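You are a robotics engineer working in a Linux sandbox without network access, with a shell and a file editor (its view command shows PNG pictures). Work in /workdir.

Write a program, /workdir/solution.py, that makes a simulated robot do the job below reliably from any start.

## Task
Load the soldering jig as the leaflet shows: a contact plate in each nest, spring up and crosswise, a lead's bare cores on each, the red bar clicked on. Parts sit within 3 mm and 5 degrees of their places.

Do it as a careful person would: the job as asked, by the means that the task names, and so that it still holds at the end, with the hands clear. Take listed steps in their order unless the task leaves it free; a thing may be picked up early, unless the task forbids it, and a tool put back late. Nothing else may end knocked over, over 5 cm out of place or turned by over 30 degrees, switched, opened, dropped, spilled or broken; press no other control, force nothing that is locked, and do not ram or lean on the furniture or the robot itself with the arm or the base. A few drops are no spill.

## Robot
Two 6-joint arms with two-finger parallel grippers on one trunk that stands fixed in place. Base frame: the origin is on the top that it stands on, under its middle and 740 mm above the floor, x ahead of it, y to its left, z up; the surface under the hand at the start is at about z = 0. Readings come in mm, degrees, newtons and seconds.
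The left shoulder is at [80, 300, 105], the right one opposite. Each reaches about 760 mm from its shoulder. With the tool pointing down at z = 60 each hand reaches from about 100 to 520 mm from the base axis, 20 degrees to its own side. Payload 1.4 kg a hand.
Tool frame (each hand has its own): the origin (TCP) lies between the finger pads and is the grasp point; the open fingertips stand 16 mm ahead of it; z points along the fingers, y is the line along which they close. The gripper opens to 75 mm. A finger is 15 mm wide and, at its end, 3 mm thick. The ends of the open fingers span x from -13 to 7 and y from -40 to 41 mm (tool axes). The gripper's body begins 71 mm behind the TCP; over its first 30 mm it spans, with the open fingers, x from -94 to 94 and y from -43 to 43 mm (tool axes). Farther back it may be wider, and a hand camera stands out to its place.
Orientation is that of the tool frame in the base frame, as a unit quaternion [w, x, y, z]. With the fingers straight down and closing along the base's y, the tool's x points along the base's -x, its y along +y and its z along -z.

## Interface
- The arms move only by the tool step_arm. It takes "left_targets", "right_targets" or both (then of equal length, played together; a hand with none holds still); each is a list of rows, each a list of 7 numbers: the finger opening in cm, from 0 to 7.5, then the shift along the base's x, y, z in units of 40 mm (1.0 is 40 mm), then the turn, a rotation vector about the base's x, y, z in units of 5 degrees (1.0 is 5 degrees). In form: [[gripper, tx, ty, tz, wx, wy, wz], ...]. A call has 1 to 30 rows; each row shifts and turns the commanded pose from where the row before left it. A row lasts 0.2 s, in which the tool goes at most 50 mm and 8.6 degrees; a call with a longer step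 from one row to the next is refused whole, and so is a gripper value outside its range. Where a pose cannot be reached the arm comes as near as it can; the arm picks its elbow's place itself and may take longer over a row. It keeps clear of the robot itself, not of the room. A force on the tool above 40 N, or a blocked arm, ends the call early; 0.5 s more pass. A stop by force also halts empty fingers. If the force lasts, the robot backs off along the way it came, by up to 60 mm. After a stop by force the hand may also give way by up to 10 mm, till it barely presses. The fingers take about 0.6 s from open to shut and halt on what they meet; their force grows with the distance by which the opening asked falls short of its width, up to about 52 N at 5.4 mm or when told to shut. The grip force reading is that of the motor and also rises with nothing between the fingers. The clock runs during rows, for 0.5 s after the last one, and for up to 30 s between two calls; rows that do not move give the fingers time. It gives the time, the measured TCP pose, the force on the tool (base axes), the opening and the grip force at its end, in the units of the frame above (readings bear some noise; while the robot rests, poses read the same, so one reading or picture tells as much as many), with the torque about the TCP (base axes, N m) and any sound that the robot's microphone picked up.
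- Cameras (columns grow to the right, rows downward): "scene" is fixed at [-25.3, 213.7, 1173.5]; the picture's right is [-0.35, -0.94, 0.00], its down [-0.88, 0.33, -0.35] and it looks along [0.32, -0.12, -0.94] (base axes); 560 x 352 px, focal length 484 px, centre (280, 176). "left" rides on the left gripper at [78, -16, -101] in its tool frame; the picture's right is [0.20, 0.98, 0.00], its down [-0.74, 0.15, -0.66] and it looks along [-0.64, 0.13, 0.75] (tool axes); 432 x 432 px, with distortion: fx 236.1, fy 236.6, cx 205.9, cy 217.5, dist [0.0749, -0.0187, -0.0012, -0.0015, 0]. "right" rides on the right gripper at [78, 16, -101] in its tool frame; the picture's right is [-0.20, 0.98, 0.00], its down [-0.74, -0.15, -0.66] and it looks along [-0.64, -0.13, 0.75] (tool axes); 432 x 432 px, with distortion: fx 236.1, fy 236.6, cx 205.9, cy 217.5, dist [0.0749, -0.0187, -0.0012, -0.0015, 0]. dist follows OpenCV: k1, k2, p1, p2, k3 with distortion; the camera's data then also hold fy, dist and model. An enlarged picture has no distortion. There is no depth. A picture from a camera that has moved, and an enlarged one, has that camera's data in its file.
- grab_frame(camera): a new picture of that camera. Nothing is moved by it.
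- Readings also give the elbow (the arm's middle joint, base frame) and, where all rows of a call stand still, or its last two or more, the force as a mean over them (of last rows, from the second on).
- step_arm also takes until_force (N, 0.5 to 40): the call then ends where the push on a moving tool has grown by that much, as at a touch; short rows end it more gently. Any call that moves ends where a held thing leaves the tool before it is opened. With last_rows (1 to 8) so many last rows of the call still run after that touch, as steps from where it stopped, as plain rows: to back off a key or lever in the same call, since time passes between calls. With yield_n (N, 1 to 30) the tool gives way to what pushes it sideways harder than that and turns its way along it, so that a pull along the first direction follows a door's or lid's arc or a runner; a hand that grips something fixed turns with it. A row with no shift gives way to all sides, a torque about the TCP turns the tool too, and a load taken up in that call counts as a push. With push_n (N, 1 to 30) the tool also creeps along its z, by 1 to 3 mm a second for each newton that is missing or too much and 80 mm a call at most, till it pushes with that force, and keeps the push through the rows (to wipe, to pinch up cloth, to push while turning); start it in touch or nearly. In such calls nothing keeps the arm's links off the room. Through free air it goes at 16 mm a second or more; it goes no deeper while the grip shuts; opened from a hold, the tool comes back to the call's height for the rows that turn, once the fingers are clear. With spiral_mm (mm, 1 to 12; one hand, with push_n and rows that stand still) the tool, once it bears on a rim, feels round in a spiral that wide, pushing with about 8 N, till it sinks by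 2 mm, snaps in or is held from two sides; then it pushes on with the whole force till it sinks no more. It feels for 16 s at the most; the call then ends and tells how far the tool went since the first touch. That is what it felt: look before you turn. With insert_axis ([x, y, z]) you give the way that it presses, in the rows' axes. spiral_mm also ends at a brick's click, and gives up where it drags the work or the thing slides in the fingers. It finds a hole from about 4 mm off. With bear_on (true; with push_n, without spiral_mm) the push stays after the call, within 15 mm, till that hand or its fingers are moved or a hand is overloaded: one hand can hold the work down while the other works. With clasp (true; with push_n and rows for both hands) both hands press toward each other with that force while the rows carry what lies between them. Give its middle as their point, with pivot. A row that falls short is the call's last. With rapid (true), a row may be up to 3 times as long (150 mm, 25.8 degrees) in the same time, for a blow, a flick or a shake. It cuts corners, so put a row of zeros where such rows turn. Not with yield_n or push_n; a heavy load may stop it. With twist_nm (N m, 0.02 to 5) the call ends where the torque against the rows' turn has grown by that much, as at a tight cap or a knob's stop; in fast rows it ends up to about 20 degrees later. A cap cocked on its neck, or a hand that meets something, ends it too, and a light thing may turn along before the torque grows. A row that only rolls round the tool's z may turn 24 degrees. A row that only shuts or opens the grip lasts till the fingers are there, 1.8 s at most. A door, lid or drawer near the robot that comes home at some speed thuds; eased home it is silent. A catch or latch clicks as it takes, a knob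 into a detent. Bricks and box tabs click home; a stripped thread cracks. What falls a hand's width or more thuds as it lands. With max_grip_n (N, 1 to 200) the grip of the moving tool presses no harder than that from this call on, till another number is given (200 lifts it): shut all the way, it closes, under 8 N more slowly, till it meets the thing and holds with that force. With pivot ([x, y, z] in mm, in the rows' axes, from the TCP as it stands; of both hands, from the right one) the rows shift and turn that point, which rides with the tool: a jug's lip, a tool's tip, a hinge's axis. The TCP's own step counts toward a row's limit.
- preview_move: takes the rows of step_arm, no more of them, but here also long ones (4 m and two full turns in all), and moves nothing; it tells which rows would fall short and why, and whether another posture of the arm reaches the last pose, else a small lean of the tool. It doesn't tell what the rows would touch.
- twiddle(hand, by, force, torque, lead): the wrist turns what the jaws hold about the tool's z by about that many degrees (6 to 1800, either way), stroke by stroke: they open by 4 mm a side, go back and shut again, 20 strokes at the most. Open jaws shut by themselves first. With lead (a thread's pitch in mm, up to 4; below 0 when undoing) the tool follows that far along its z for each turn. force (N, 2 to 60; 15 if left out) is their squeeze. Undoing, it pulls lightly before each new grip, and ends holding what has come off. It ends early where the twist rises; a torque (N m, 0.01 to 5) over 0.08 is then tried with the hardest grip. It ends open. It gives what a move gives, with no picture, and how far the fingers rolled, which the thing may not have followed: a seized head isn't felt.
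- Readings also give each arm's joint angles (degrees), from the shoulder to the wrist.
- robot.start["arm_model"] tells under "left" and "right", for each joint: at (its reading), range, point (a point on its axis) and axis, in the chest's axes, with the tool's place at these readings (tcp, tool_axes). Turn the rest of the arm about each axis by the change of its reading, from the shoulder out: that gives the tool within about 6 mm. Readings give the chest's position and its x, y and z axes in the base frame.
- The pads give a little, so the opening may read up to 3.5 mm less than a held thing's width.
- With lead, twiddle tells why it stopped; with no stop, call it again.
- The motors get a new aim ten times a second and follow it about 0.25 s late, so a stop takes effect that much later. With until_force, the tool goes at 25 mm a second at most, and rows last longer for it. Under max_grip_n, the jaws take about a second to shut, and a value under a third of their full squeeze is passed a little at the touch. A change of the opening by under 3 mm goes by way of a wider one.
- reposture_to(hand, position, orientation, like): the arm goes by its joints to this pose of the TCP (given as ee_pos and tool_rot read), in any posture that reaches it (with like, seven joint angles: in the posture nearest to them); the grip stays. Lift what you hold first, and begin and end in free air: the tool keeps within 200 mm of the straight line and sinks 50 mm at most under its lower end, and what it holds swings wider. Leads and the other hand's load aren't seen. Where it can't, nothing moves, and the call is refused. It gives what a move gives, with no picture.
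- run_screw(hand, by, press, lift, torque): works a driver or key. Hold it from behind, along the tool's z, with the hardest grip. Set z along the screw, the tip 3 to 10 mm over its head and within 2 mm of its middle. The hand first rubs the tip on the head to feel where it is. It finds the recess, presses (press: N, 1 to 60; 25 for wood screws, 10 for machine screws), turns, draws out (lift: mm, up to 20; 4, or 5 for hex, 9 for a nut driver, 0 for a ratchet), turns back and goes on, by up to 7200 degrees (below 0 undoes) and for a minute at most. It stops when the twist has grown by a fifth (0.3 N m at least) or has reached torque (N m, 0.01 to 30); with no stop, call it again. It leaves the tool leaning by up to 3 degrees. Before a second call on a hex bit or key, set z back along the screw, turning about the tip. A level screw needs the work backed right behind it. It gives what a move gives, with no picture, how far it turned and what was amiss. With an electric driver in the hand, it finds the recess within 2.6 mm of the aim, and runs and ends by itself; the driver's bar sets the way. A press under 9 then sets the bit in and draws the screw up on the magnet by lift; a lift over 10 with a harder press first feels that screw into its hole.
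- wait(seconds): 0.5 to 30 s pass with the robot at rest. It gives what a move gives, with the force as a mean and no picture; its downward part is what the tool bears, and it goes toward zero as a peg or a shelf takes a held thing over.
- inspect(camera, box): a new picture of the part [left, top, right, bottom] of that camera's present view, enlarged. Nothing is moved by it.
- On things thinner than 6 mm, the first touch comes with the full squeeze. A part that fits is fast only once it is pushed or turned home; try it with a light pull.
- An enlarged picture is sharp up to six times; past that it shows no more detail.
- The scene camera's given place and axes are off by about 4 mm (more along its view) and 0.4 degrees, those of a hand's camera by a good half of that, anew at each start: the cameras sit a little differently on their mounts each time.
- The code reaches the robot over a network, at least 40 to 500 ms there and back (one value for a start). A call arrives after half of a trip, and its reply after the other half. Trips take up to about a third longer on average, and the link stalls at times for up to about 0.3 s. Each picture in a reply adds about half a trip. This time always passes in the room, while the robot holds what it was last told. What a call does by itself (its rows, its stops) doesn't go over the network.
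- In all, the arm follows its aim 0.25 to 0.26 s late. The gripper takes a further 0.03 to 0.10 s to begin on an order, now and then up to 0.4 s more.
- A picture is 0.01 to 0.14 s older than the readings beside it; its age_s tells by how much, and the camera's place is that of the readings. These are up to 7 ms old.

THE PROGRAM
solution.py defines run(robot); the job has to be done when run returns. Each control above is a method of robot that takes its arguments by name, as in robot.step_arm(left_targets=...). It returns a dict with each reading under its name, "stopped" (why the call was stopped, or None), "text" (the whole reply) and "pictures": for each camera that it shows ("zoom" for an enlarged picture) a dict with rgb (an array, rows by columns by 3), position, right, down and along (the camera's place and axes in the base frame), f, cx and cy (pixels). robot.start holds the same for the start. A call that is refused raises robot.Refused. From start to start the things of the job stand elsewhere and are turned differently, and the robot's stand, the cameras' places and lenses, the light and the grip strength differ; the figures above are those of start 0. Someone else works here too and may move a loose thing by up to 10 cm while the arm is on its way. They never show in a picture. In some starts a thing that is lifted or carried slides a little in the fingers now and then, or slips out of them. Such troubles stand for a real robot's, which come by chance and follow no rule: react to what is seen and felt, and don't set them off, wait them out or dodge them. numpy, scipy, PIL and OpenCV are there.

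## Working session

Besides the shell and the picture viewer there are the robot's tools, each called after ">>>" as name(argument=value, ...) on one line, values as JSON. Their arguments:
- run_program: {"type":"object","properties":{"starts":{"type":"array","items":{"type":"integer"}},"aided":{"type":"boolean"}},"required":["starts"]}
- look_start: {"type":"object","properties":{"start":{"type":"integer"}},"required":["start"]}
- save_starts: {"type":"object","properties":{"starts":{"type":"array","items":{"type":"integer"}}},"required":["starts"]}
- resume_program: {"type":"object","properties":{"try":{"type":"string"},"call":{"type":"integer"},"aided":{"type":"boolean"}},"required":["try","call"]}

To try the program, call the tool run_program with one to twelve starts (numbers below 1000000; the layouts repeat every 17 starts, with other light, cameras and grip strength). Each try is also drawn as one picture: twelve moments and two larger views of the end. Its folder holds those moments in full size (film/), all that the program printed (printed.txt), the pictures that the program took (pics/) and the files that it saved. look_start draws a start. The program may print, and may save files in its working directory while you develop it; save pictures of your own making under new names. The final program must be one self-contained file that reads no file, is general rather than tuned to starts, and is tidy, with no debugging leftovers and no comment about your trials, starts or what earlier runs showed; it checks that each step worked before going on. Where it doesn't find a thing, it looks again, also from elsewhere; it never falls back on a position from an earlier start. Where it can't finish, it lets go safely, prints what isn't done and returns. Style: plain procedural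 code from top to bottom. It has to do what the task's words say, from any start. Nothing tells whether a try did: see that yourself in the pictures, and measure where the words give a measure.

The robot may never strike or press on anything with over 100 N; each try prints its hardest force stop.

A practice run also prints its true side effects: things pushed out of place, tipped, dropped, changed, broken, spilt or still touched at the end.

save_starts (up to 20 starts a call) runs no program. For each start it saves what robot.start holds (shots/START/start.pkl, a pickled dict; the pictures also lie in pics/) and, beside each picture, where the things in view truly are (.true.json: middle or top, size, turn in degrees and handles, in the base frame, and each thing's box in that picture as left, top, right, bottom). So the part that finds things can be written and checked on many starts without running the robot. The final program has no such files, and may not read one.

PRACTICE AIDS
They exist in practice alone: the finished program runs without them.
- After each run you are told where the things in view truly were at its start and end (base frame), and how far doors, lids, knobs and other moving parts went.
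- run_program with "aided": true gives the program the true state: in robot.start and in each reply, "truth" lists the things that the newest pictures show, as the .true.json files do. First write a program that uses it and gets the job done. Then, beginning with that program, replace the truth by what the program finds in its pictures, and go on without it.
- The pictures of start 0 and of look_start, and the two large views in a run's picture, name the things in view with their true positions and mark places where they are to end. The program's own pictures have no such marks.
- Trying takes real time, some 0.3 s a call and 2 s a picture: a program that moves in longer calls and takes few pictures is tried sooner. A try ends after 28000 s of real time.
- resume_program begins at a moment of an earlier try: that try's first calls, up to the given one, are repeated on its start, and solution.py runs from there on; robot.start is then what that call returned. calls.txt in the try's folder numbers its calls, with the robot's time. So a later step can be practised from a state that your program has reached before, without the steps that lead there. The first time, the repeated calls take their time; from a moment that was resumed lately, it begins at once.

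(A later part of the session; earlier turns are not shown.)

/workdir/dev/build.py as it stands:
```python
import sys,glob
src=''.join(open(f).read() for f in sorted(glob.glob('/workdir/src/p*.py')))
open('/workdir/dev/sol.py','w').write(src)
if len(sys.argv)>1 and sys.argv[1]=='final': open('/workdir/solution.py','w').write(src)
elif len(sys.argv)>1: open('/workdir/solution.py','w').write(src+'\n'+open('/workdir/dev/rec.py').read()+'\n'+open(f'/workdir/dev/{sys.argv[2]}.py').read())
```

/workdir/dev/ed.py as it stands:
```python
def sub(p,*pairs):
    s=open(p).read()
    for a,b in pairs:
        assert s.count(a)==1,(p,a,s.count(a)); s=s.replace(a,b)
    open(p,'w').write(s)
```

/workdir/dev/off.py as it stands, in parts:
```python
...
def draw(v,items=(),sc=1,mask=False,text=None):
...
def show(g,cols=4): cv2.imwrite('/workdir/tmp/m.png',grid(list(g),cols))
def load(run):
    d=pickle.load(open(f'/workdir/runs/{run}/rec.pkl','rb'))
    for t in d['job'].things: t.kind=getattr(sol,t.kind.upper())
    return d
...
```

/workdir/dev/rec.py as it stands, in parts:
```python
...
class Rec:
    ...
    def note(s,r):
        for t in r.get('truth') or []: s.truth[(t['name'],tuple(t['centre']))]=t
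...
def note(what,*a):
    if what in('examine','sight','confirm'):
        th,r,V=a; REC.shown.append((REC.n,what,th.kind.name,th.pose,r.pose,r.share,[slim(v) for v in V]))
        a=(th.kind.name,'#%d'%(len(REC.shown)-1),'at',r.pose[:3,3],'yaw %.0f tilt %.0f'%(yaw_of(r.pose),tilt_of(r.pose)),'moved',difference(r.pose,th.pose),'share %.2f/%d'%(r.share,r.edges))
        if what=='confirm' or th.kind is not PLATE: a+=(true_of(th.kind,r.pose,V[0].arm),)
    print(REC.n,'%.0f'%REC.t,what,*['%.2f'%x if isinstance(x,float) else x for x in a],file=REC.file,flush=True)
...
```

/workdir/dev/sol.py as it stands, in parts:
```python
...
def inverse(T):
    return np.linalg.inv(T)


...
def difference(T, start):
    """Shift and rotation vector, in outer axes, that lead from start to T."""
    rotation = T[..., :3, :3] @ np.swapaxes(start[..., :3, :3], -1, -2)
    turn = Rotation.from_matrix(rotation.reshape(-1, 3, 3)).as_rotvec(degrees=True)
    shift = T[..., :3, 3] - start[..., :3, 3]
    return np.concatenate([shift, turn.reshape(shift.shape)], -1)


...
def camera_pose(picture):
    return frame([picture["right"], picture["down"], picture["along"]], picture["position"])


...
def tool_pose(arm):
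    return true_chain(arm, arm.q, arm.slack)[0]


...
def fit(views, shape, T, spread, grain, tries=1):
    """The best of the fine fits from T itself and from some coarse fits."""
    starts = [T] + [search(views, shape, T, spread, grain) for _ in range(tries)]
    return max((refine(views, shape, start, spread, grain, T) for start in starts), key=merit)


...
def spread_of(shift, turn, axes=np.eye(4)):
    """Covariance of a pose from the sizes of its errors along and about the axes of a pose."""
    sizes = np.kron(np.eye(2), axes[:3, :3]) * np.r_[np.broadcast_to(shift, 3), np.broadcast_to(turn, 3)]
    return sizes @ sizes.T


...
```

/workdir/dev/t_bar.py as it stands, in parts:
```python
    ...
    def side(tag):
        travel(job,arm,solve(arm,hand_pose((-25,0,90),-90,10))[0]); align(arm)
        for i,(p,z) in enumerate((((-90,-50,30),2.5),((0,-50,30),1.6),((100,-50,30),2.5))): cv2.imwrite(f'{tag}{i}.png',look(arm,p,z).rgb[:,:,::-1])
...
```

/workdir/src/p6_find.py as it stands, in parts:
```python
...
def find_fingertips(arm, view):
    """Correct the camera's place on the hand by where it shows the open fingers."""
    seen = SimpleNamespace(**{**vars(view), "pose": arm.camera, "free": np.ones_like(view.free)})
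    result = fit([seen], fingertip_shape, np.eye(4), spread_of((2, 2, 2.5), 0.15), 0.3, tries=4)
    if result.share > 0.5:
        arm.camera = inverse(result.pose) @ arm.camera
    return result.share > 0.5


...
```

```bash
cd /workdir && cat src/p3_fit.py src/p7_parts.py src/p4_shapes.py
```

```text
# ---------------------------------------------------------------------------------------------
# Fitting a known shape to pictures
#
# A shape is a function of the camera's place that lists the edges seen from there. A row holds
# a point, the edge's direction, and a mix of log colours that is higher on the edge's left.

BLUE, RED, COPPER, CRIMSON, ANY = np.array([(0, 0, 1), (1, 0, 0), (1, 0, -1), (1, -1, 0), (0, 0, 0)])


def line(start, end, spacing, colour):
    start, end = np.array(start, float), np.array(end, float)
    count = int(np.linalg.norm(end - start) / spacing) + 1
    points = start + (np.arange(count)[:, None] + 0.5) / count * (end - start)
    return np.hstack([points, np.tile(np.r_[unit(end - start), colour], (count, 1))])


def ring(centre, radius, count, colour):
    """A level circle, with the colour higher inside when seen from above."""
    angles = np.arange(count) * 2 * np.pi / count
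    outward = np.c_[np.cos(angles), np.sin(angles), 0 * angles]
    return np.hstack([centre + radius * outward, np.cross((0, 0, 1), outward),
                      np.tile(colour, (count, 1))])


def rectangle(x0, x1, y0, y1, z, spacing, colour):
    corners = [(x0, y0, z), (x1, y0, z), (x1, y1, z), (x0, y1, z)]
    return np.vstack([line(corners[k - 1], corners[k], spacing, colour) for k in range(4)])


def box_outline(eye, low, high, spacing, colour):
    """The outline of a box as seen from eye, with the colour higher inside."""
    ends = np.array([low, high], float)
    facing, edges = np.array([eye < ends[0], eye > ends[1]]), [np.zeros((0, 9))]
    for k, a, b in itertools.product(range(3), (0, 1), (0, 1)):
        i, j = (k + 1) % 3, (k + 2) % 3
        if facing[a, i] != facing[b, j]:
            corners = ends.copy()
            corners[:, i], corners[:, j] = ends[a, i], ends[b, j]
            if np.cross(corners[1] - corners[0], ends.mean(0) - corners[0]) @ (eye - corners[0]) < 0:
                corners = corners[::-1]
            edges.append(line(*corners, spacing, colour))
    return np.vstack(edges)


def rod_outline(eye, start, end, radii, spacing, colour):
    """The two sides of a round rod as seen from eye, with the colour higher inside."""
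    start, end = np.array(start, float), np.array(end, float)
    left = unit(np.cross(eye - start, end - start))
    first, last = np.broadcast_to(radii, 2)
    return np.vstack([line(start - first * left, end - last * left, spacing, colour),
                      line(end + last * left, start + first * left, spacing, colour)])


def unhidden(edges, eye, low, high):
    """The edges that a box does not hide from eye."""
    rays = eye - edges[:, :3] + 1e-9
    crossings = np.sort([(low - edges[:, :3]) / rays, (high - edges[:, :3]) / rays], axis=0)
    return edges[np.maximum(crossings[0].max(1), 0.003) > crossings[1].min(1)]


def behind_comb(points, eye):
    """Whether one of the jig's combs stands between each point and eye."""
    rays, hidden = eye - points + 1e-9, False
    for face in np.add.outer(COMB_X, (-5, 5)).flat:
        part = (face - points[..., 0]) / rays[..., 0]
        _, y, z = np.moveaxis(points + part[..., None] * rays, -1, 0)
        hidden = hidden | (part > 0) & (part < 1) & (abs(y) < 115) & (z < COMB_TOP - 1.5)
    return hidden


def log_colours(view, blur):
    """The picture's log colours, blurred by about so many pixels."""
    level = int(round(2 * np.log2(blur)))
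    if level not in view.maps:
        view.maps[level] = cv2.GaussianBlur(np.log(view.rgb.astype(np.float32) + 12), (0, 0),
                                            2 ** (level / 2))
    return view.maps[level]


def profiles(view, shape, T, spread, bins, grain):
    """Edge strength in bins across each visible edge, and how far a nudge of T moves the edge.

    The bins span the spread of the pose, but are no finer than grain (mm) or a pixel allows.
    """
    rows = shape(carry(inverse(T), [view.pose[:3, 3]])[0])
    points = carry(T, rows[:, :3])
    local = carry(inverse(view.pose), points)
    pixels = to_pixels(view, local)
    seen = (sample(view.free, pixels) > 0.99) & (local[:, 2] > 30) & ~behind_comb(points, view.pose[:3, 3])
    if seen.sum() < 4:
        return np.zeros((0, 2 * bins + 1)), np.zeros((0, 6))
    rows, points, local, pixels = rows[seen], points[seen], local[seen], pixels[seen]
    along = unit(project(view, points + 0.1 * rows[:, 3:6] @ T[:3, :3].T) - pixels + 1e-9)
    left = along[:, ::-1] * (1, -1)
    slope = np.c_[left, -(left * local[:, :2]).sum(1) / local[:, 2]] * view.f / local[:, 2:]
    slope = slope @ view.pose[:3, :3].T
    motion = np.hstack([slope, np.radians(np.cross(points - T[:3, 3], slope))])
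    reach = 2.5 * np.sqrt(np.percentile(((motion @ spread) * motion).sum(1), 75))
    width = max(0.8, reach / bins, grain * view.f / np.median(local[:, 2]))
    places = pixels[:, None] + left[:, None] * width * np.arange(-bins - 0.5, bins + 1)[:, None]
    steps = np.diff(sample(log_colours(view, width), places), axis=1)
    colour = rows[:, None, 6:]
    strength = np.where(colour.any(-1), (steps * colour).sum(-1), np.abs(steps).max(-1))
    free = sample(view.free, places) > 0.99
    return strength * (free[:, 1:] & free[:, :-1]), motion / width


def gather(views, *arguments):
    return [np.vstack(part) for part in zip(*[profiles(view, *arguments) for view in views])]


def search(views, shape, T, spread, grain):
    """Coarse fit: draw poses about T and close in on those whose edges find most support."""
    bins = 24
    for blurs in ((2.5, 2, 1.5, 1), (2, 1.5, 1)):
        strength, motion = gather(views, shape, T, spread, bins, grain)
        if not len(strength):
            break
        mean = np.zeros(6)
        for blur in blurs:
            support = gaussian_filter1d(np.clip(strength, 0, 0.12), blur, axis=1)
            support[:, [0, -1]] = 0.01
            draws = RANDOM.multivariate_normal(mean, spread, 1200)
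            hits = np.clip(np.rint(draws @ motion.T).astype(int) + bins, 0, 2 * bins)
            best = draws[np.argsort(-support[np.arange(len(support)), hits].sum(1))[:36]]
            mean, spread = best.mean(0), 1.3 * np.cov(best.T)
        T, spread = nudged(T, mean), 1.5 * spread
    return T


def refine(views, shape, T, spread, grain, expected=None):
    """Fine fit from T, held near the expected pose by its spread.

    Gives the pose, what the pictures tell of it (an inverse covariance), the count of edges
    in view, and the share of them that were found.
    """
    expected, bins = T if expected is None else expected, 4
    stiffness = np.linalg.inv(spread)
    for coarse in (2.5, 1.6, 1, 1):
        strength, motion = gather(views, shape, T, 0 * spread, bins, grain * coarse)
        before, middle, after = strength[:, :-2], strength[:, 1:-1], strength[:, 2:]
        peaks = (middle > before) & (middle >= after) & (middle > 0.025)
        worth = peaks * np.clip(middle, 0, 0.3) * np.exp(-(np.arange(1 - bins, bins) / 3.5) ** 2)
        pick = np.arange(len(worth)), worth.argmax(1)
        bend = np.minimum(before - 2 * middle + after, -1e-6)[pick]
        offsets = pick[1] + 1 - bins + 0.5 * (before - after)[pick] / bend
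        found = peaks[pick]
        offsets, drift, change = offsets * found, difference(T, expected), np.zeros(6)
        for tolerance in (1.5, 1, 0.7, 0.7, 0.7):
            weights = found / (1 + ((offsets - motion @ change) / tolerance) ** 2) ** 2
            told = motion.T @ (motion * weights[:, None])
            change = np.linalg.solve(told + stiffness, motion.T @ (weights * offsets) - stiffness @ drift)
        T = nudged(T, change)
    return SimpleNamespace(pose=T, told=told, edges=len(weights), found=weights,
                           share=weights.sum() / max(len(weights), 1))


def fit(views, shape, T, spread, grain, tries=1):
    """The best of the fine fits from T itself and from some coarse fits."""
    starts = [T] + [search(views, shape, T, spread, grain) for _ in range(tries)]
    return max((refine(views, shape, start, spread, grain, T) for start in starts), key=merit)


def best_guess(views, shape, guesses, spread, grain, keep=4):
    """The best fine fit from among many guesses at the pose."""
    def support(T):
        strength = gather(views, shape, T, 0 * spread, 1, 2.5 * grain)[0]
        return (np.clip(strength.max(1), 0, 0.15) - 0.03).sum() / (len(strength) + 1) ** 0.5

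    return max((refine(views, shape, T, spread, grain) for T in sorted(guesses, key=support)[-keep:]),
               key=merit)


def merit(result):
    return (result.share - 0.15) * result.edges ** 0.5


def spread_of(shift, turn, axes=np.eye(4)):
    """Covariance of a pose from the sizes of its errors along and about the axes of a pose."""
    sizes = np.kron(np.eye(2), axes[:3, :3]) * np.r_[np.broadcast_to(shift, 3), np.broadcast_to(turn, 3)]
    return sizes @ sizes.T


# ---------------------------------------------------------------------------------------------
# Finding the parts

def match(maps, template, yaws):
    """Best score of a template at each cell, over maps by height and yaws, with height and yaw."""
    size = map_points(0).shape[:2]
    offsets = CELL * np.stack(np.meshgrid(*[fft.fftfreq(n, 1 / n) for n in size], indexing="ij"), -1)
    spectra = {height: fft.rfft2(image) for height, image in maps.items()}
    best = np.zeros((3,) + size, np.float32)
    for yaw in yaws:
        kernel = template(*np.abs(offsets @ pose(turn=(0, 0, yaw))[:2, :2]).transpose(2, 0, 1))
        kernel = kernel / np.where(kernel > 0, (kernel > 0).sum(), (kernel < 0).sum())
        pattern = fft.rfft2(kernel.astype(np.float32))
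        for height, spectrum in spectra.items():
            score = fft.irfft2(spectrum * pattern, size)
            better = score > best[0]
            best[0][better], best[1][better], best[2][better] = score[better], height, yaw
    return best


def blot(image, points, margin):
    """Set a map to zero round some points."""
    for row, column in zip(*map_cells(points)):
        cv2.circle(image, (int(column), int(row)), int(margin / CELL), 0, -1)


def spot_parts(job, views):
    """List the parts that the views seem to show, likeliest first, and map the boards."""
    job.things = [thing for thing in job.things if thing.place is not None]
    layers = {height: from_above(views, height) for height in (4, 12, 20, 28)}
    allowed = widened(job.fixed, 8) < 60
    allowed &= (map_points(0)[..., 1] > TABLE_EDGE) & (carry(inverse(job.arms[0].base), map_points(0))[..., 0] > 125)
    black = {height: layer[0] * allowed for height, layer in layers.items()}
    red = {12: layers[12][1] * allowed}
    for kind, maps in ((BAR, red), (LEAD, black), (PLATE, black)):
        for thing in job.things:
            for image in maps.values():
                blot(image, carry(thing.pose, thing.kind.points), 7)
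        score, heights, yaws = match(maps, kind.template, kind.yaws)
        for count in range(kind.count + 2):
            cell = np.unravel_index(score.argmax(), score.shape)
            needed = sum(thing.kind is kind for thing in job.things) < kind.count
            if score[cell] < (0.2 if needed else 0.45):
                break
            T = pose(map_points(heights[cell])[cell], (0, 0, yaws[cell])) @ pose(-kind.middle)
            job.things.append(SimpleNamespace(kind=kind, pose=T, place=None, seen_by=None,
                                              score=score[cell], failures=0))
            blot(score, carry(T, kind.points), 12)
    _, red, brown, weight = layers[20]
    wood = ((brown > 0.4) & (red < 0.3) & (widened(job.fixed, 8) == 0)).astype(np.uint8)
    job.boards = BOARD_TOP * cv2.morphologyEx(wood, cv2.MORPH_OPEN, np.ones((5, 5))).astype(np.float32)
    job.unseen = weight < 0.05


def darkest_spot(view, point):
    """The point moved sideways onto the nearest dark patch of a plate's size."""
    eye = view.pose[:3, 3]
    distance = np.linalg.norm(point - eye)
    scale = view.f / distance
    red = log_colours(view, 2)[..., 0]
    red = np.where(view.free, red, np.median(red))
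    dark = cv2.GaussianBlur(red, (0, 0), 16 * scale) - cv2.GaussianBlur(red, (0, 0), 6 * scale)
    pixels = np.dstack(np.mgrid[:PICTURE, :PICTURE][::-1])
    dark *= np.exp(-((pixels - project(view, [point])) ** 2).sum(-1) / (30 * scale) ** 2)
    pixel = pixels[np.unravel_index(dark.argmax(), dark.shape)]
    return eye + distance * unit(view.pose[:3, :3] @ np.r_[(pixel - view.centre) / view.f, 1])


def in_depth(view, point, size):
    """Spread of a pose along the camera's line of sight to a point."""
    ray = np.r_[size * unit(point - view.pose[:3, 3]), 0, 0, 0]
    return np.outer(ray, ray)


def locate_plate(views, T):
    """A plate's pose, however it lies: first its disc, then which way that faces and is turned."""
    view = views[-1]
    middle, results = darkest_spot(view, carry(T, [PLATE.middle])[0]), []
    for leans in ([(0, 0)], [(yaw, 35) for yaw in range(0, 360, 60)] + [(yaw, 85) for yaw in range(0, 180, 30)]):
        starts = [pose(middle, (0, 0, yaw)) @ pose(turn=(tilt, 0, 0)) @ pose(-PLATE.middle) for yaw, tilt in leans]
        discs = [fit([view], disc_shape, start, spread_of(2, (10, 10, 0.1) if tilt_of(start) else 0.5, start)
                     + in_depth(view, middle, 8), 0.3, 2) for start in starts]
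        for disc, turn in itertools.product(sorted(discs, key=merit)[-3:], (0, 180)):
            centred = disc.pose @ pose(PLATE.middle)
            centred = nudged(centred, np.r_[0, 0, 0, turn * unit(centred[:3, 3] - view.pose[:3, 3])])
            guesses = [rolled(centred, flip) @ pose(-PLATE.middle, (0, 0, spin))
                       for flip in (0, 180) for spin in range(0, 360, 10)]
            results.append(best_guess([view], plate_shape, guesses, spread_of(2, 6) + in_depth(view, middle, 4), 0.22))
        if results[0].share > 0.7:
            break
    return max(results, key=merit)


def cable_shape(eye):
    """The plain part of a lead's cable, about its middle."""
    return rod_outline(eye, (-65, 0, 0), (65, 0, 0), CABLE_RADIUS, 4, -RED)


def core_contrast(views, T):
    """How much redder the views are along a lead's red core than along its green one."""
    points = carry(T, np.linspace(CORES[..., 0, :], CORES[..., 1, :], 7, axis=2).reshape(2, -1, 3))
    contrasts = []
    for view in views:
        pixels = project(view, points)
        red, green = sample(log_colours(view, 1), pixels) @ CRIMSON
        seen = (sample(view.free, pixels) > 0.99) & ~behind_comb(points, view.pose[:3, 3])
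        contrasts += list((red - green)[seen.all(0)])
    return sum(contrasts) / max(len(contrasts), 8)


def locate_lead(views, T):
    """A lead's pose: first the line of its cable, then which end is which, then its roll.
    A dark line counts for little unless it ends in coloured cores."""
    T = T @ pose(LEAD.middle)
    T = pose(T[:3, 3], (0, 0, yaw_of(T)))
    T = fit(views, cable_shape, T, spread_of((0.1, 4, 6), (0.1, 4, 2), T), 0.4, 4).pose
    spread = spread_of((2, 1, 2), (0.4, 1, 0.5), T)
    guesses = [T @ pose((shift, 0, 0), (0, 0, turn)) @ pose(-LEAD.middle)
               for shift in np.arange(-36, 37, 2.5) for turn in (0, 180)]
    T = best_guess(views, lead_shape, guesses, spread, 0.35, 8).pose
    result = fit(views, lead_shape, T, spread, 0.3, 2)
    if core_contrast(views, result.pose) < 0.4:
        T = max(rolled(result.pose, np.arange(0, 360, 30)), key=lambda T: core_contrast(views, T))
        result = fit(views, lead_shape, T, spread, 0.3, 2)
    result.share *= np.clip(0.5 + 1.2 * core_contrast(views, result.pose), 0.5, 1.6)
    return result


def locate_bar(views, T):
    return fit(views, bar_shape, T, spread_of((7, 4, 4), (1.5, 2, 1.5), T), 0.35, 4)


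# ---------------------------------------------------------------------------------------------
# Shapes

def comb_teeth():
    """Corners x0, x1, y0, y1 of the tops of the combs' teeth."""
    ends = [-115] + [lane + side for lane in LANES for side in (-6.5, 6.5)] + [115]
    return [(x - 5, x + 5, y0, y1) for x in COMB_X for y0, y1 in zip(ends[::2], ends[1::2])]


JIG_EDGES = np.vstack(
    [rectangle(RAIL_X - 2, RAIL_X + 2, -118, 118, RAIL_TOP, 8, BLUE)]
    + [rectangle(*tooth, COMB_TOP, 5, BLUE) for tooth in comb_teeth()]
    + [ring((NEST_X, lane, NEST_TOP), NEST_RADIUS, 24, BLUE) for lane in LANES]
    + [ring((POST_X, y, POST_TOP), 9, 16, BLUE) for y in (-POST_Y, POST_Y)])


def jig_shape(eye):
    base = box_outline(eye, (-BASE_HALF[0], -BASE_HALF[1], 0.5), (*BASE_HALF, BASE_TOP), 8, -BLUE)
    return np.vstack([base, JIG_EDGES])


def fingertip_shape(eye):
    """Outline of the ends of the wide open fingers, in the tool frame."""
    edges = []
    for side in (-1, 1):
        corners = ([(front, thick, z) for z, _, front, thick in FINGER[2::-1]]
                   + [(FINGER[0, 2], 0, TIP_Z)] + [(back, 0, z) for z, back, _, _ in FINGER[:3]])
        corners = (np.array(corners) + (0, WIDE_OPEN / 2 + 0.4, 0)) * (1, side, 1)
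        edges += [line(a, b, np.linalg.norm(b - a) / 7.5, -side * RED)
                  for a, b in zip(corners, corners[1:])]
    return np.vstack(edges)


# A plate: the origin is under its disc, the spring stands along y, its foot points to -x.
DISC_RADIUS, DISC_TOP = 13.45, 2.7
SPRING_X = -3.0
CROSSBAR = np.array([(SPRING_X - 0.4, -14.15, 10.5), (SPRING_X + 0.4, 14.15, 13.9)])
STEM = np.array([(SPRING_X - 0.4, -2.6, 3.3), (SPRING_X + 0.4, 2.6, 10.5)])
NOTCHES = np.array([180, 102, 19, -52, -126])
RIVETS = ((-8.5, 0), (1.2, 8.45), (6.7, 5.2), (4.9, -7), (-4.65, -7.1))


def disc_shape(eye, notched=False):
    """The outline of a plate's black disc."""
    edges = ring((0, 0, 0), DISC_RADIUS, 60, -RED)
    if notched:
        angles = np.degrees(np.arctan2(edges[:, 1], edges[:, 0]))
        apart = np.abs(wrapped(angles[:, None] - NOTCHES)).min(1)
        edges[apart < 4, :2] *= 0.87
        edges = edges[(apart < 4) | (apart > 13)]
    from_below = eye[2] < DISC_TOP / 2
    wall_seen = ((eye - edges[:, :3])[:, :2] * edges[:, :2]).sum(1) > 0
    edges[:, 2] = np.where(wall_seen == from_below, DISC_TOP - 0.1, 0.1)
    edges[:, 3:6] *= -1 if from_below else 1
    return edges


def plate_shape(eye):
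    spring = np.vstack([box_outline(eye, *CROSSBAR, 2.5, ANY)]
                       + [line((SPRING_X, y, 4.5), (SPRING_X, y, 9), 2, ANY) for y in STEM[:, 1]])
    if eye[2] < DISC_TOP / 2:
        return np.vstack([disc_shape(eye, True), unhidden(spring, eye, (-12, -12, 0), (12, 12, DISC_TOP))]
                         + [ring((x, y, 0), 2.25, 8, -COPPER) for x, y in RIVETS])
    face = np.vstack([disc_shape(eye, True), line((-4, -2.6, 3.25), (-10, -2.6, 3.25), 1.5, -BLUE),
                      line((-10, 2.6, 3.25), (-4, 2.6, 3.25), 1.5, -BLUE)]
                     + [ring((x, y, 3.3), 2.15, 8, COPPER) for x, y in RIVETS])
    return np.vstack([spring, unhidden(unhidden(face, eye, *CROSSBAR), eye, *STEM)])


# A lead: the origin is the middle of its grommet, x runs to the bare cores, the red one at +y.
CABLE_RADIUS, CORE_RADIUS, SHEATH_END, CORES_END = 2.8, 0.95, 166.9, 204.0
GROMMET = np.array([(-6.1, 2.7), (-4.3, 5.7), (-1.3, 6.35), (-1.29, 4.75), (1.6, 4.75), (1.61, 6.4),
                    (4.1, 6.15), (4.11, 3.8), (8.9, 3.3)])     # x and radius
CORES = np.array([[[(-8, 2.3, -0.65), (-16, 5.3, -1.7)], [(180, 2.4, -0.4), (CORES_END, 4.7, -0.4)]],
                  [[(-8, -2.1, -0.3), (-18, -5.4, -1.4)], [(180, -2.4, -0.4), (CORES_END, -4.7, -0.4)]]])


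def grommet_outline(eye):
    """The grommet's outline, which is that of all its cross sections seen at a slant."""
    slant = max(abs(eye[0]) / np.hypot(eye[1], eye[2]), 0.02)
    sections, x = np.arange(GROMMET[0, 0], GROMMET[-1, 0], 0.1), np.arange(-10, 8.5, 0.1)
    squares = np.interp(sections, *GROMMET.T) ** 2 - ((x[:, None] - sections) / slant) ** 2
    curve = np.c_[x, np.sqrt(squares.max(1).clip(0))]
    curve = curve[curve[:, 1] > 1]
    length = np.r_[0, np.linalg.norm(np.diff(curve, axis=0), axis=1).cumsum()]
    before, points, after = [np.transpose([np.interp(np.arange(2.5, length[-1], 1.1) + step, length, column)
                                           for column in curve.T]) for step in (-0.2, 0, 0.2)]
    left = unit(np.cross(eye, (1, 0, 0)))
    return np.vstack([np.c_[points @ plane, -side * unit(after - before) @ plane, np.tile(-RED, (len(points), 1))]
                      for side, plane in ((-1, [(1, 0, 0), -left]), (1, [(1, 0, 0), left]))])


def lead_shape(eye):
    edges = [grommet_outline(eye), rod_outline(eye, (11, 0, 0), (SHEATH_END - 2, 0, 0), CABLE_RADIUS, 5, -RED)]
    for (rear, front), colour in zip(CORES, (CRIMSON, -CRIMSON)):
        edges += [rod_outline(eye, *rear, CORE_RADIUS, 1.8, colour), rod_outline(eye, *front, CORE_RADIUS, 3, colour)]
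    for x, y, forward, colour in ((SHEATH_END, 1.9, -1, CRIMSON), (SHEATH_END, -1.9, -1, -CRIMSON),
                                  (CORES_END, 0, 1, -RED), (CORES_END, -4.7, 1, -CRIMSON)):
        across = forward * 0.6 * unit(np.cross(eye - (x, y, 0), (1, 0, 0)))
        edges.append(line((x, y, 0) - across, (x, y, 0) + across, 0.5, colour))
    return np.vstack(edges)


# The bar: the origin is under its middle, x runs along it.
BEAM = np.array([(-146, -10.9, 0), (146, 10.9, 9.9)])
HANDLE = np.array([(-29.4, -7, 9.9), (29.4, 7, 27.6)])


def bar_shape(eye):
    beam = np.vstack([box_outline(eye, *BEAM, 6, CRIMSON)]
                     + [ring((x, 0, BEAM[1, 2]), 3.8, 12, -RED) for x in (-POST_Y, POST_Y)])
    return np.vstack([unhidden(beam, eye, *HANDLE), box_outline(eye, *HANDLE, 2.5, ANY)])
```

```bash
cd /workdir && cat dev/off.py | head -60; cat > tmp/f.py <<'E'
import sys,glob,gzip,pickle,re; sys.path.insert(0,'/workdir/dev')
from off import *
for r in sorted(glob.glob('/workdir/runs/02[0-9]_*')+glob.glob('/workdir/runs/019_*')):
    cps=sorted(glob.glob(r+'/cp*.pkl'))
    if not cps: continue
    job=pickle.load(gzip.open(cps[0]))
    L=open(r+'/log.txt').read().split('\n'); side=None; m={'left':[],'right':[]}
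    for l in L:
        if ' plan ' in l: side=l.split()[4]; kind=l.split()[3]; first=True
        if 'at grasp' in l and first: m[side].append(kind[0]+'%.0f'%float(re.findall(r'\[([^\]]*)\]',l)[0].split()[2])); first=False
    for a in job.arms: print(r[-11:],a.side[0],difference(a.camera,a.mount).round(1),' '.join(m[a.side][:12]))
E
python3 tmp/f.py
```

```text
import sys,pickle,glob,time,json; sys.path.insert(0,'/workdir/dev')
import subprocess; subprocess.run(['python3','/workdir/dev/build.py'])
import sol
sol.note=lambda *a:None
from sol import *
np.set_printoptions(precision=2,suppress=True,linewidth=170)
def replay(run):
    """arms and views rebuilt from a recording"""
    d=pickle.load(open(f'/workdir/runs/{run}/rec.pkl','rb'))
    class R:
        start=d['start']
        def inspect(s=None,**k): return R.cur
    arms={s:new_arm(R,s) for s in('left','right')}; views=[]
    for i,(n,k,r) in enumerate(d['log']):
        if n=='step_arm': take_readings(arms['left' if 'left_targets' in k else 'right'],r)
        if n=='inspect' and k['camera'] in arms: R.cur=r; v=look(arms[k['camera']]); v.i=i; views.append(v)
    return d,list(arms.values()),views
def draw(v,items=(),sc=1,mask=False,text=None):
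    im=cv2.resize(v.rgb[:,:,::-1],None,fx=sc,fy=sc,interpolation=cv2.INTER_CUBIC if sc>=1 else cv2.INTER_AREA).copy()
    if mask:
        for c in cv2.findContours(v.free,cv2.RETR_LIST,cv2.CHAIN_APPROX_NONE)[0]: cv2.polylines(im,[((c+.5)*sc).astype(np.int32)],True,(255,128,0))
    for k,(shape,T) in enumerate(items):
        P=carry(T,shape(carry(inverse(T),[v.pose[:3,3]])[0])[:,:3]); P=P[carry(inverse(v.pose),P)[:,2]>20]
        for u,w in (project(v,P)+.5)*sc-.5:
            if abs(u)<3000 and abs(w)<3000: cv2.circle(im,(int(round(u*8)),int(round(w*8))),6,[(0,255,0),(0,255,255),(255,255,0),(255,0,255)][k%4],-1,cv2.LINE_AA,3)
    if text: cv2.putText(im,text,(3,14),0,.45,(0,255,255),1)
    return im
def grid(g,cols):
    H=max(i.shape[0] for i in g);W=max(i.shape[1] for i in g)
    g=[cv2.copyMakeBorder(i,0,H-i.shape[0],0,W-i.shape[1],0) for i in g]
    while len(g)%cols: g.append(np.zeros_like(g[0]))
    return np.vstack([np.hstack(g[i:i+cols]) for i in range(0,len(g),cols)])
def show(g,cols=4): cv2.imwrite('/workdir/tmp/m.png',grid(list(g),cols))
def load(run):
    d=pickle.load(open(f'/workdir/runs/{run}/rec.pkl','rb'))
    for t in d['job'].things: t.kind=getattr(sol,t.kind.upper())
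    return d
def base_of(job,k=0):
    a=job.arms[k]; return a.base@pose(a.errors[:3],a.errors[3:6])
def true_base(d):
    """robot base in the jig frame, from the truth of the fixed stock (tin at jig (260,-510))"""
    tin=[t for t in d['truth'] if 'tin' in t['name']][0]['centre']; return pose((253-tin[0],-510-tin[1],0))
def true_pose(d,t):
    return true_base(d)@pose(t['centre'],(0,0,t['yaw']+90*('stripped' in t['name'])))
from scipy.optimize import least_squares
def learn_shape(mk,P0,S,groups,rounds=(2.5,2,1.5,1,.8,.5,.5),sig=(3,3,1.5,1,1,1)):
    """groups: list of [views,T]; fits params and poses"""
    p=np.array(P0,float); n=len(p); T0=[T for _,T in groups]
    for R in rounds:
        obs=[]
        for gi,(V,T) in enumerate(groups):
            for v in V:
                eye=carry(inverse(T),[v.pose[:3,3]])[0]; E=mk(p)(eye); W=carry(T,E[:,:3]); px=project(v,W)
                nn=unit(project(v,W+.1*E[:,3:6]@T[:3,:3].T)-px)[:,::-1]*(1,-1); sc=v.f/np.linalg.norm(eye); w=max(.8,R*sc/5)
                st=np.diff(sample(log_colours(v,w),px[:,None]+nn[:,None]*w*np.arange(-6.5,7)[:,None]),axis=1)
                g=np.where(E[:,None,6:].any(-1),(st*E[:,None,6:]).sum(-1),abs(st).max(-1))
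                i=g[:,1:-1].argmax(1)+1; k=np.arange(len(g)); a,b,c=g[k,i-1],g[k,i],g[k,i+1]
                ok=(b>.03)&(b>a)&(b>c)&(sample(v.free,px)>.99); off=w*(i-6+.5*(a-c)/np.minimum(a-2*b+c,-1e-6))
                obs.append((gi,v,eye,px+nn*off[:,None],nn,ok,sc))
        def res(x):
022_start34 l [-3.6 -2.4 -1.   0.1  0.  -0. ] p4 p1 l2 l4 l2 l-0
022_start34 r [0. 0. 0. 0. 0. 0.] p1 p2 p1
022_start37 l [ 2.  -1.4 -2.5  0.1 -0.  -0.1] p3 p1 p0 p2 p1 l3 l6 l1 l-0 l-2 l1 b-0
022_start37 r [ 1.9  1.7 -4.4 -0.1 -0.   0.1] b1
022_start38 l [ 2.   2.2 -1.9  0.1 -0.   0. ] p0 p2 p-0 p1 p0 l4 l-2 l-0 l-0 l2 l-0 b-0
022_start38 r [ 5.5  1.8 -2.2 -0.1 -0.   0.1] p2
022_start40 l [ 5.3 -0.7 -2.4  0.2 -0.  -0.1] 
022_start40 r [ 2.   0.5 -5.  -0.  -0.  -0. ] p1 p1 p1 p2 p1 p5 p2 p2
022_start41 l [-1.   2.   0.9  0.   0.   0. ] p3 p-0 p-1 p-0 p-0 p-2 l2 l-1 l-0 l0 l-1
022_start41 r [-2.6  0.3  0.9 -0.2 -0.   0.1] b-0
022_start44 l [ 4.2  0.1 -1.6  0.1 -0.  -0.1] p-1 p-0 l2 l1 l1 l1 l2 l2
022_start44 r [ 4.1 -1.5 -4.  -0.2 -0.   0.1] p1 p2 p-0 p1 l1 l0 l0 l1 l1 b-1
022_start47 l [-0.5 -1.6  1.5  0.1 -0.  -0. ] p1 p-0 p-0 p0 p-1 p-0 l-1 l2 l-1 l-0 l-1 l-2
022_start47 r [0. 0. 0. 0. 0. 0.] p7 p0 p2 b0
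022_start49 l [-1.8  1.   1.5  0.1 -0.  -0.1] p3 p-0 p0 p0 p2 l2 l-1 l0 l-1 l2 l0 l-1
022_start49 r [ 1.4 -1.3  0.2 -0.2 -0.   0.2] p1
/023_start3 l [0. 0. 0. 0. 0. 0.] p3 p2 p4 p2 p3 l4 l5 l5 l5 l6 l2 l7
/023_start3 r [0. 0. 0. 0. 0. 0.] 
023_start34 l [0. 0. 0. 0. 0. 0.] p10 p1 p-0 l10 l3 l4 l-1 l2 l-0
023_start34 r [0. 0. 0. 0. 0. 0.] p-0 p1 p1 l0 b-1
023_start40 l [0. 0. 0. 0. 0. 0.] 
023_start40 r [0. 0. 0. 0. 0. 0.] p4 p4 p4 p6 p5 p6 p6 p6 p6 p6 p6 p6
```

```bash
cd /workdir && ls runs/023_start34/ | head -30 | tr '\n' ' '; ls runs/023_start34/pics | head -12; head -12 runs/023_start34/calls.txt | cut -c1-200; ls runs/022_start34/pics | head -8; cat runs/023_start34/pics/$(ls runs/023_start34/pics | grep json | sed -n 4p) | head -c 700; du -sh runs; df -h . | tail -1
```

```text
calls.txt cp112.pkl cp156.pkl cp179.pkl cp202.pkl cp213.pkl cp243.pkl cp284.pkl cp294.pkl cp366.pkl cp380.pkl cp418.pkl cp449.pkl cp472.pkl cp501.pkl cp525.pkl cp562.pkl film film.png log.txt pics printed.txt shown.pkl solution.py views.pkl 000_left.json
000_left.png
000_right.json
000_right.png
000_scene.json
000_scene.png
002_zoom.json
002_zoom.png
004_zoom.json
004_zoom.png
006_zoom.json
006_zoom.png
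1 1.2 s step_arm
2 1.4 s inspect
3 3.0 s step_arm
4 3.1 s inspect
5 4.6 s step_arm
6 4.8 s inspect
7 6.2 s step_arm
8 6.3 s inspect
9 7.9 s step_arm
10 8.1 s inspect
11 9.6 s step_arm
12 9.7 s inspect
000_left.json
000_left.png
000_right.json
000_right.png
000_scene.json
000_scene.png
002_zoom.json
002_zoom.png
{"position": [209.1, 282.7, 233.7], "right": [-0.2042, 0.9789, -0.0011], "down": [0.7516, 0.1574, 0.6405], "along": [0.6272, 0.13, -0.7679], "f": 524.4, "cx": 220.7, "cy": 246.7, "age_s": 0.092}1.9G	runs
/dev/vda        252G  3.5G   78G   5% /
```

```bash
cd /workdir && python3 - <<'E'
import sys; sys.path.insert(0,'dev')
from ed import sub
sub('src/p6_find.py',('''    seen = SimpleNamespace(**{**vars(view), "pose": arm.camera, "free": np.ones_like(view.free)})
    result = fit([seen], fingertip_shape, np.eye(4), spread_of((2, 2, 2.5), 0.15), 0.3, tries=4)
    if result.share > 0.5:
        arm.camera = inverse(result.pose) @ arm.camera
''','''    view.free[:] = 1
    result = fit([view], fingertip_shape, tool_pose(arm), spread_of((2, 2, 2.5), 0.15), 0.3, tries=4)
    note("fingers", arm.side, result.share, difference(inverse(result.pose) @ view.pose, arm.mount))
    if result.share > 0.5:
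        arm.camera = inverse(result.pose) @ view.pose
'''))
E
cat > tmp/f2.py <<'E'
import sys,glob,gzip,pickle,re; sys.path.insert(0,'/workdir/dev')
from off import *
G=[]
for r in sorted(glob.glob('/workdir/runs/02[0-9]_*')):
    cps=sorted(glob.glob(r+'/cp*.pkl'))
    if not cps: continue
    job=pickle.load(gzip.open(cps[0]))
    for f in sorted(glob.glob(r+'/pics/0[01]*_zoom.json')):
        d=json.load(open(f))
        if d['f']<480 or d['f']>560: continue
        im=cv2.imread(f[:-4]+'png')
        if im is None: continue
        a=job.arms[0 if d['position'][1]>0 else 1]
        P=camera_pose(d); T=P@inverse(a.mount)
        v=SimpleNamespace(rgb=im[:,:,::-1].copy(),f=d['f'],centre=np.array([d['cx'],d['cy']])-.5,maps={},pose=P,free=np.ones((432,432),np.uint8))
        res=fit([v],fingertip_shape,T,spread_of((2,2,2.5),.15),.3,tries=4)
        print(r[-11:],f[-13:-10],a.side[0],'%.2f/%d'%(res.share,res.edges),difference(inverse(res.pose)@P,a.mount).round(1))
        if res.share<.55: G.append(draw(v,[(fingertip_shape,res.pose)],1,text=r[-11:]+f[-13:-10]+' %.2f'%res.share))
if G: show(G[:12],4)
E
python3 tmp/f2.py
```

```text
022_start34 002 l 0.54/96 [-3.6 -2.4 -1.   0.1  0.  -0. ]
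022_start34 004 r 0.44/96 [-1.2  1.4  5.2 -0.1 -0.   0.1]
022_start34 007 r 0.45/96 [-1.1  1.5  5.2 -0.1 -0.   0.1]
022_start34 009 r 0.48/96 [-1.1  1.5  5.2 -0.1 -0.   0.1]
022_start37 002 l 0.61/96 [ 2.  -1.4 -2.5  0.1 -0.  -0.1]
022_start37 004 r 0.51/96 [ 1.9  1.7 -4.4 -0.1 -0.   0.1]
022_start38 002 l 0.59/96 [ 2.   2.2 -1.9  0.1 -0.   0. ]
022_start38 004 r 0.49/96 [ 5.3  1.7 -2.  -0.1 -0.   0.1]
022_start38 006 r 0.49/96 [ 5.5  1.8 -2.2 -0.1 -0.   0.1]
022_start38 009 r 0.50/96 [ 5.5  1.8 -2.2 -0.1 -0.   0.1]
022_start40 002 l 0.56/96 [ 5.3 -0.7 -2.4  0.2 -0.  -0.1]
022_start40 004 r 0.43/96 [ 2.   0.4 -4.3  0.  -0.  -0.1]
022_start40 007 r 0.58/96 [ 2.   0.5 -5.  -0.  -0.  -0. ]
022_start41 002 l 0.63/96 [-1.   2.   0.9  0.   0.   0. ]
022_start41 004 r 0.53/96 [-2.6  0.3  0.9 -0.2 -0.   0.1]
022_start44 002 l 0.52/96 [ 4.2  0.1 -1.6  0.1 -0.  -0. ]
022_start44 004 r 0.53/96 [ 4.1 -1.5 -4.  -0.2 -0.   0.1]
022_start47 002 l 0.60/96 [-0.5 -1.6  1.5  0.1 -0.  -0. ]
022_start47 004 r 0.49/96 [ 1.1  1.8 -0.9 -0.2 -0.   0.1]
022_start47 007 r 0.46/96 [ 1.1  1.8 -0.9 -0.2 -0.   0.1]
022_start47 009 r 0.46/96 [ 1.1  1.7 -1.  -0.2 -0.   0.1]
022_start49 002 l 0.57/96 [-1.8  1.   1.5  0.1 -0.  -0.1]
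022_start49 004 r 0.54/96 [ 1.4 -1.3  0.2 -0.2 -0.   0.2]
/023_start3 002 l 0.61/96 [ 3.2  0.8 -4.7  0.2 -0.  -0.1]
/023_start3 004 l 0.39/96 [ 3.3  0.8 -4.6  0.1 -0.  -0.1]
/023_start3 007 l 0.46/96 [ 3.2  0.8 -4.4  0.1 -0.  -0.1]
/023_start3 009 r 0.49/96 [-2.3 -0.9  1.8 -0.1 -0.   0.1]
/023_start3 011 r 0.50/96 [-2.3 -0.9  1.7 -0.1 -0.   0.1]
/023_start3 014 r 0.48/96 [-2.3 -0.9  1.7 -0.1 -0.   0.1]
023_start34 002 l 0.54/96 [-3.6 -2.4 -1.   0.1  0.  -0. ]
023_start34 004 l 0.49/96 [-3.6 -2.3 -0.5  0.1 -0.  -0. ]
023_start34 006 l 0.58/96 [-3.6 -2.4 -0.9  0.1 -0.  -0. ]
023_start34 009 r 0.44/96 [-1.2  1.4  5.2 -0.1 -0.   0. ]
023_start34 011 r 0.47/96 [-1.1  1.5  5.2 -0.1 -0.   0. ]
023_start34 013 r 0.48/96 [-1.1  1.5  5.2 -0.1 -0.   0. ]
023_start40 002 l 0.56/96 [ 5.3 -0.7 -2.4  0.2 -0.  -0.1]
023_start40 004 l 0.56/96 [ 5.3 -0.8 -2.3  0.2 -0.  -0.1]
023_start40 006 l 0.57/96 [ 5.4 -0.9 -2.4  0.1 -0.  -0.1]
023_start40 009 r 0.46/96 [ 2.   0.4 -4.3  0.1 -0.  -0.1]
023_start40 011 r 0.59/96 [ 2.1  0.5 -5.  -0.  -0.  -0. ]
023_start40 013 r 0.61/96 [ 2.1  0.4 -5.  -0.1 -0.  -0. ]
```

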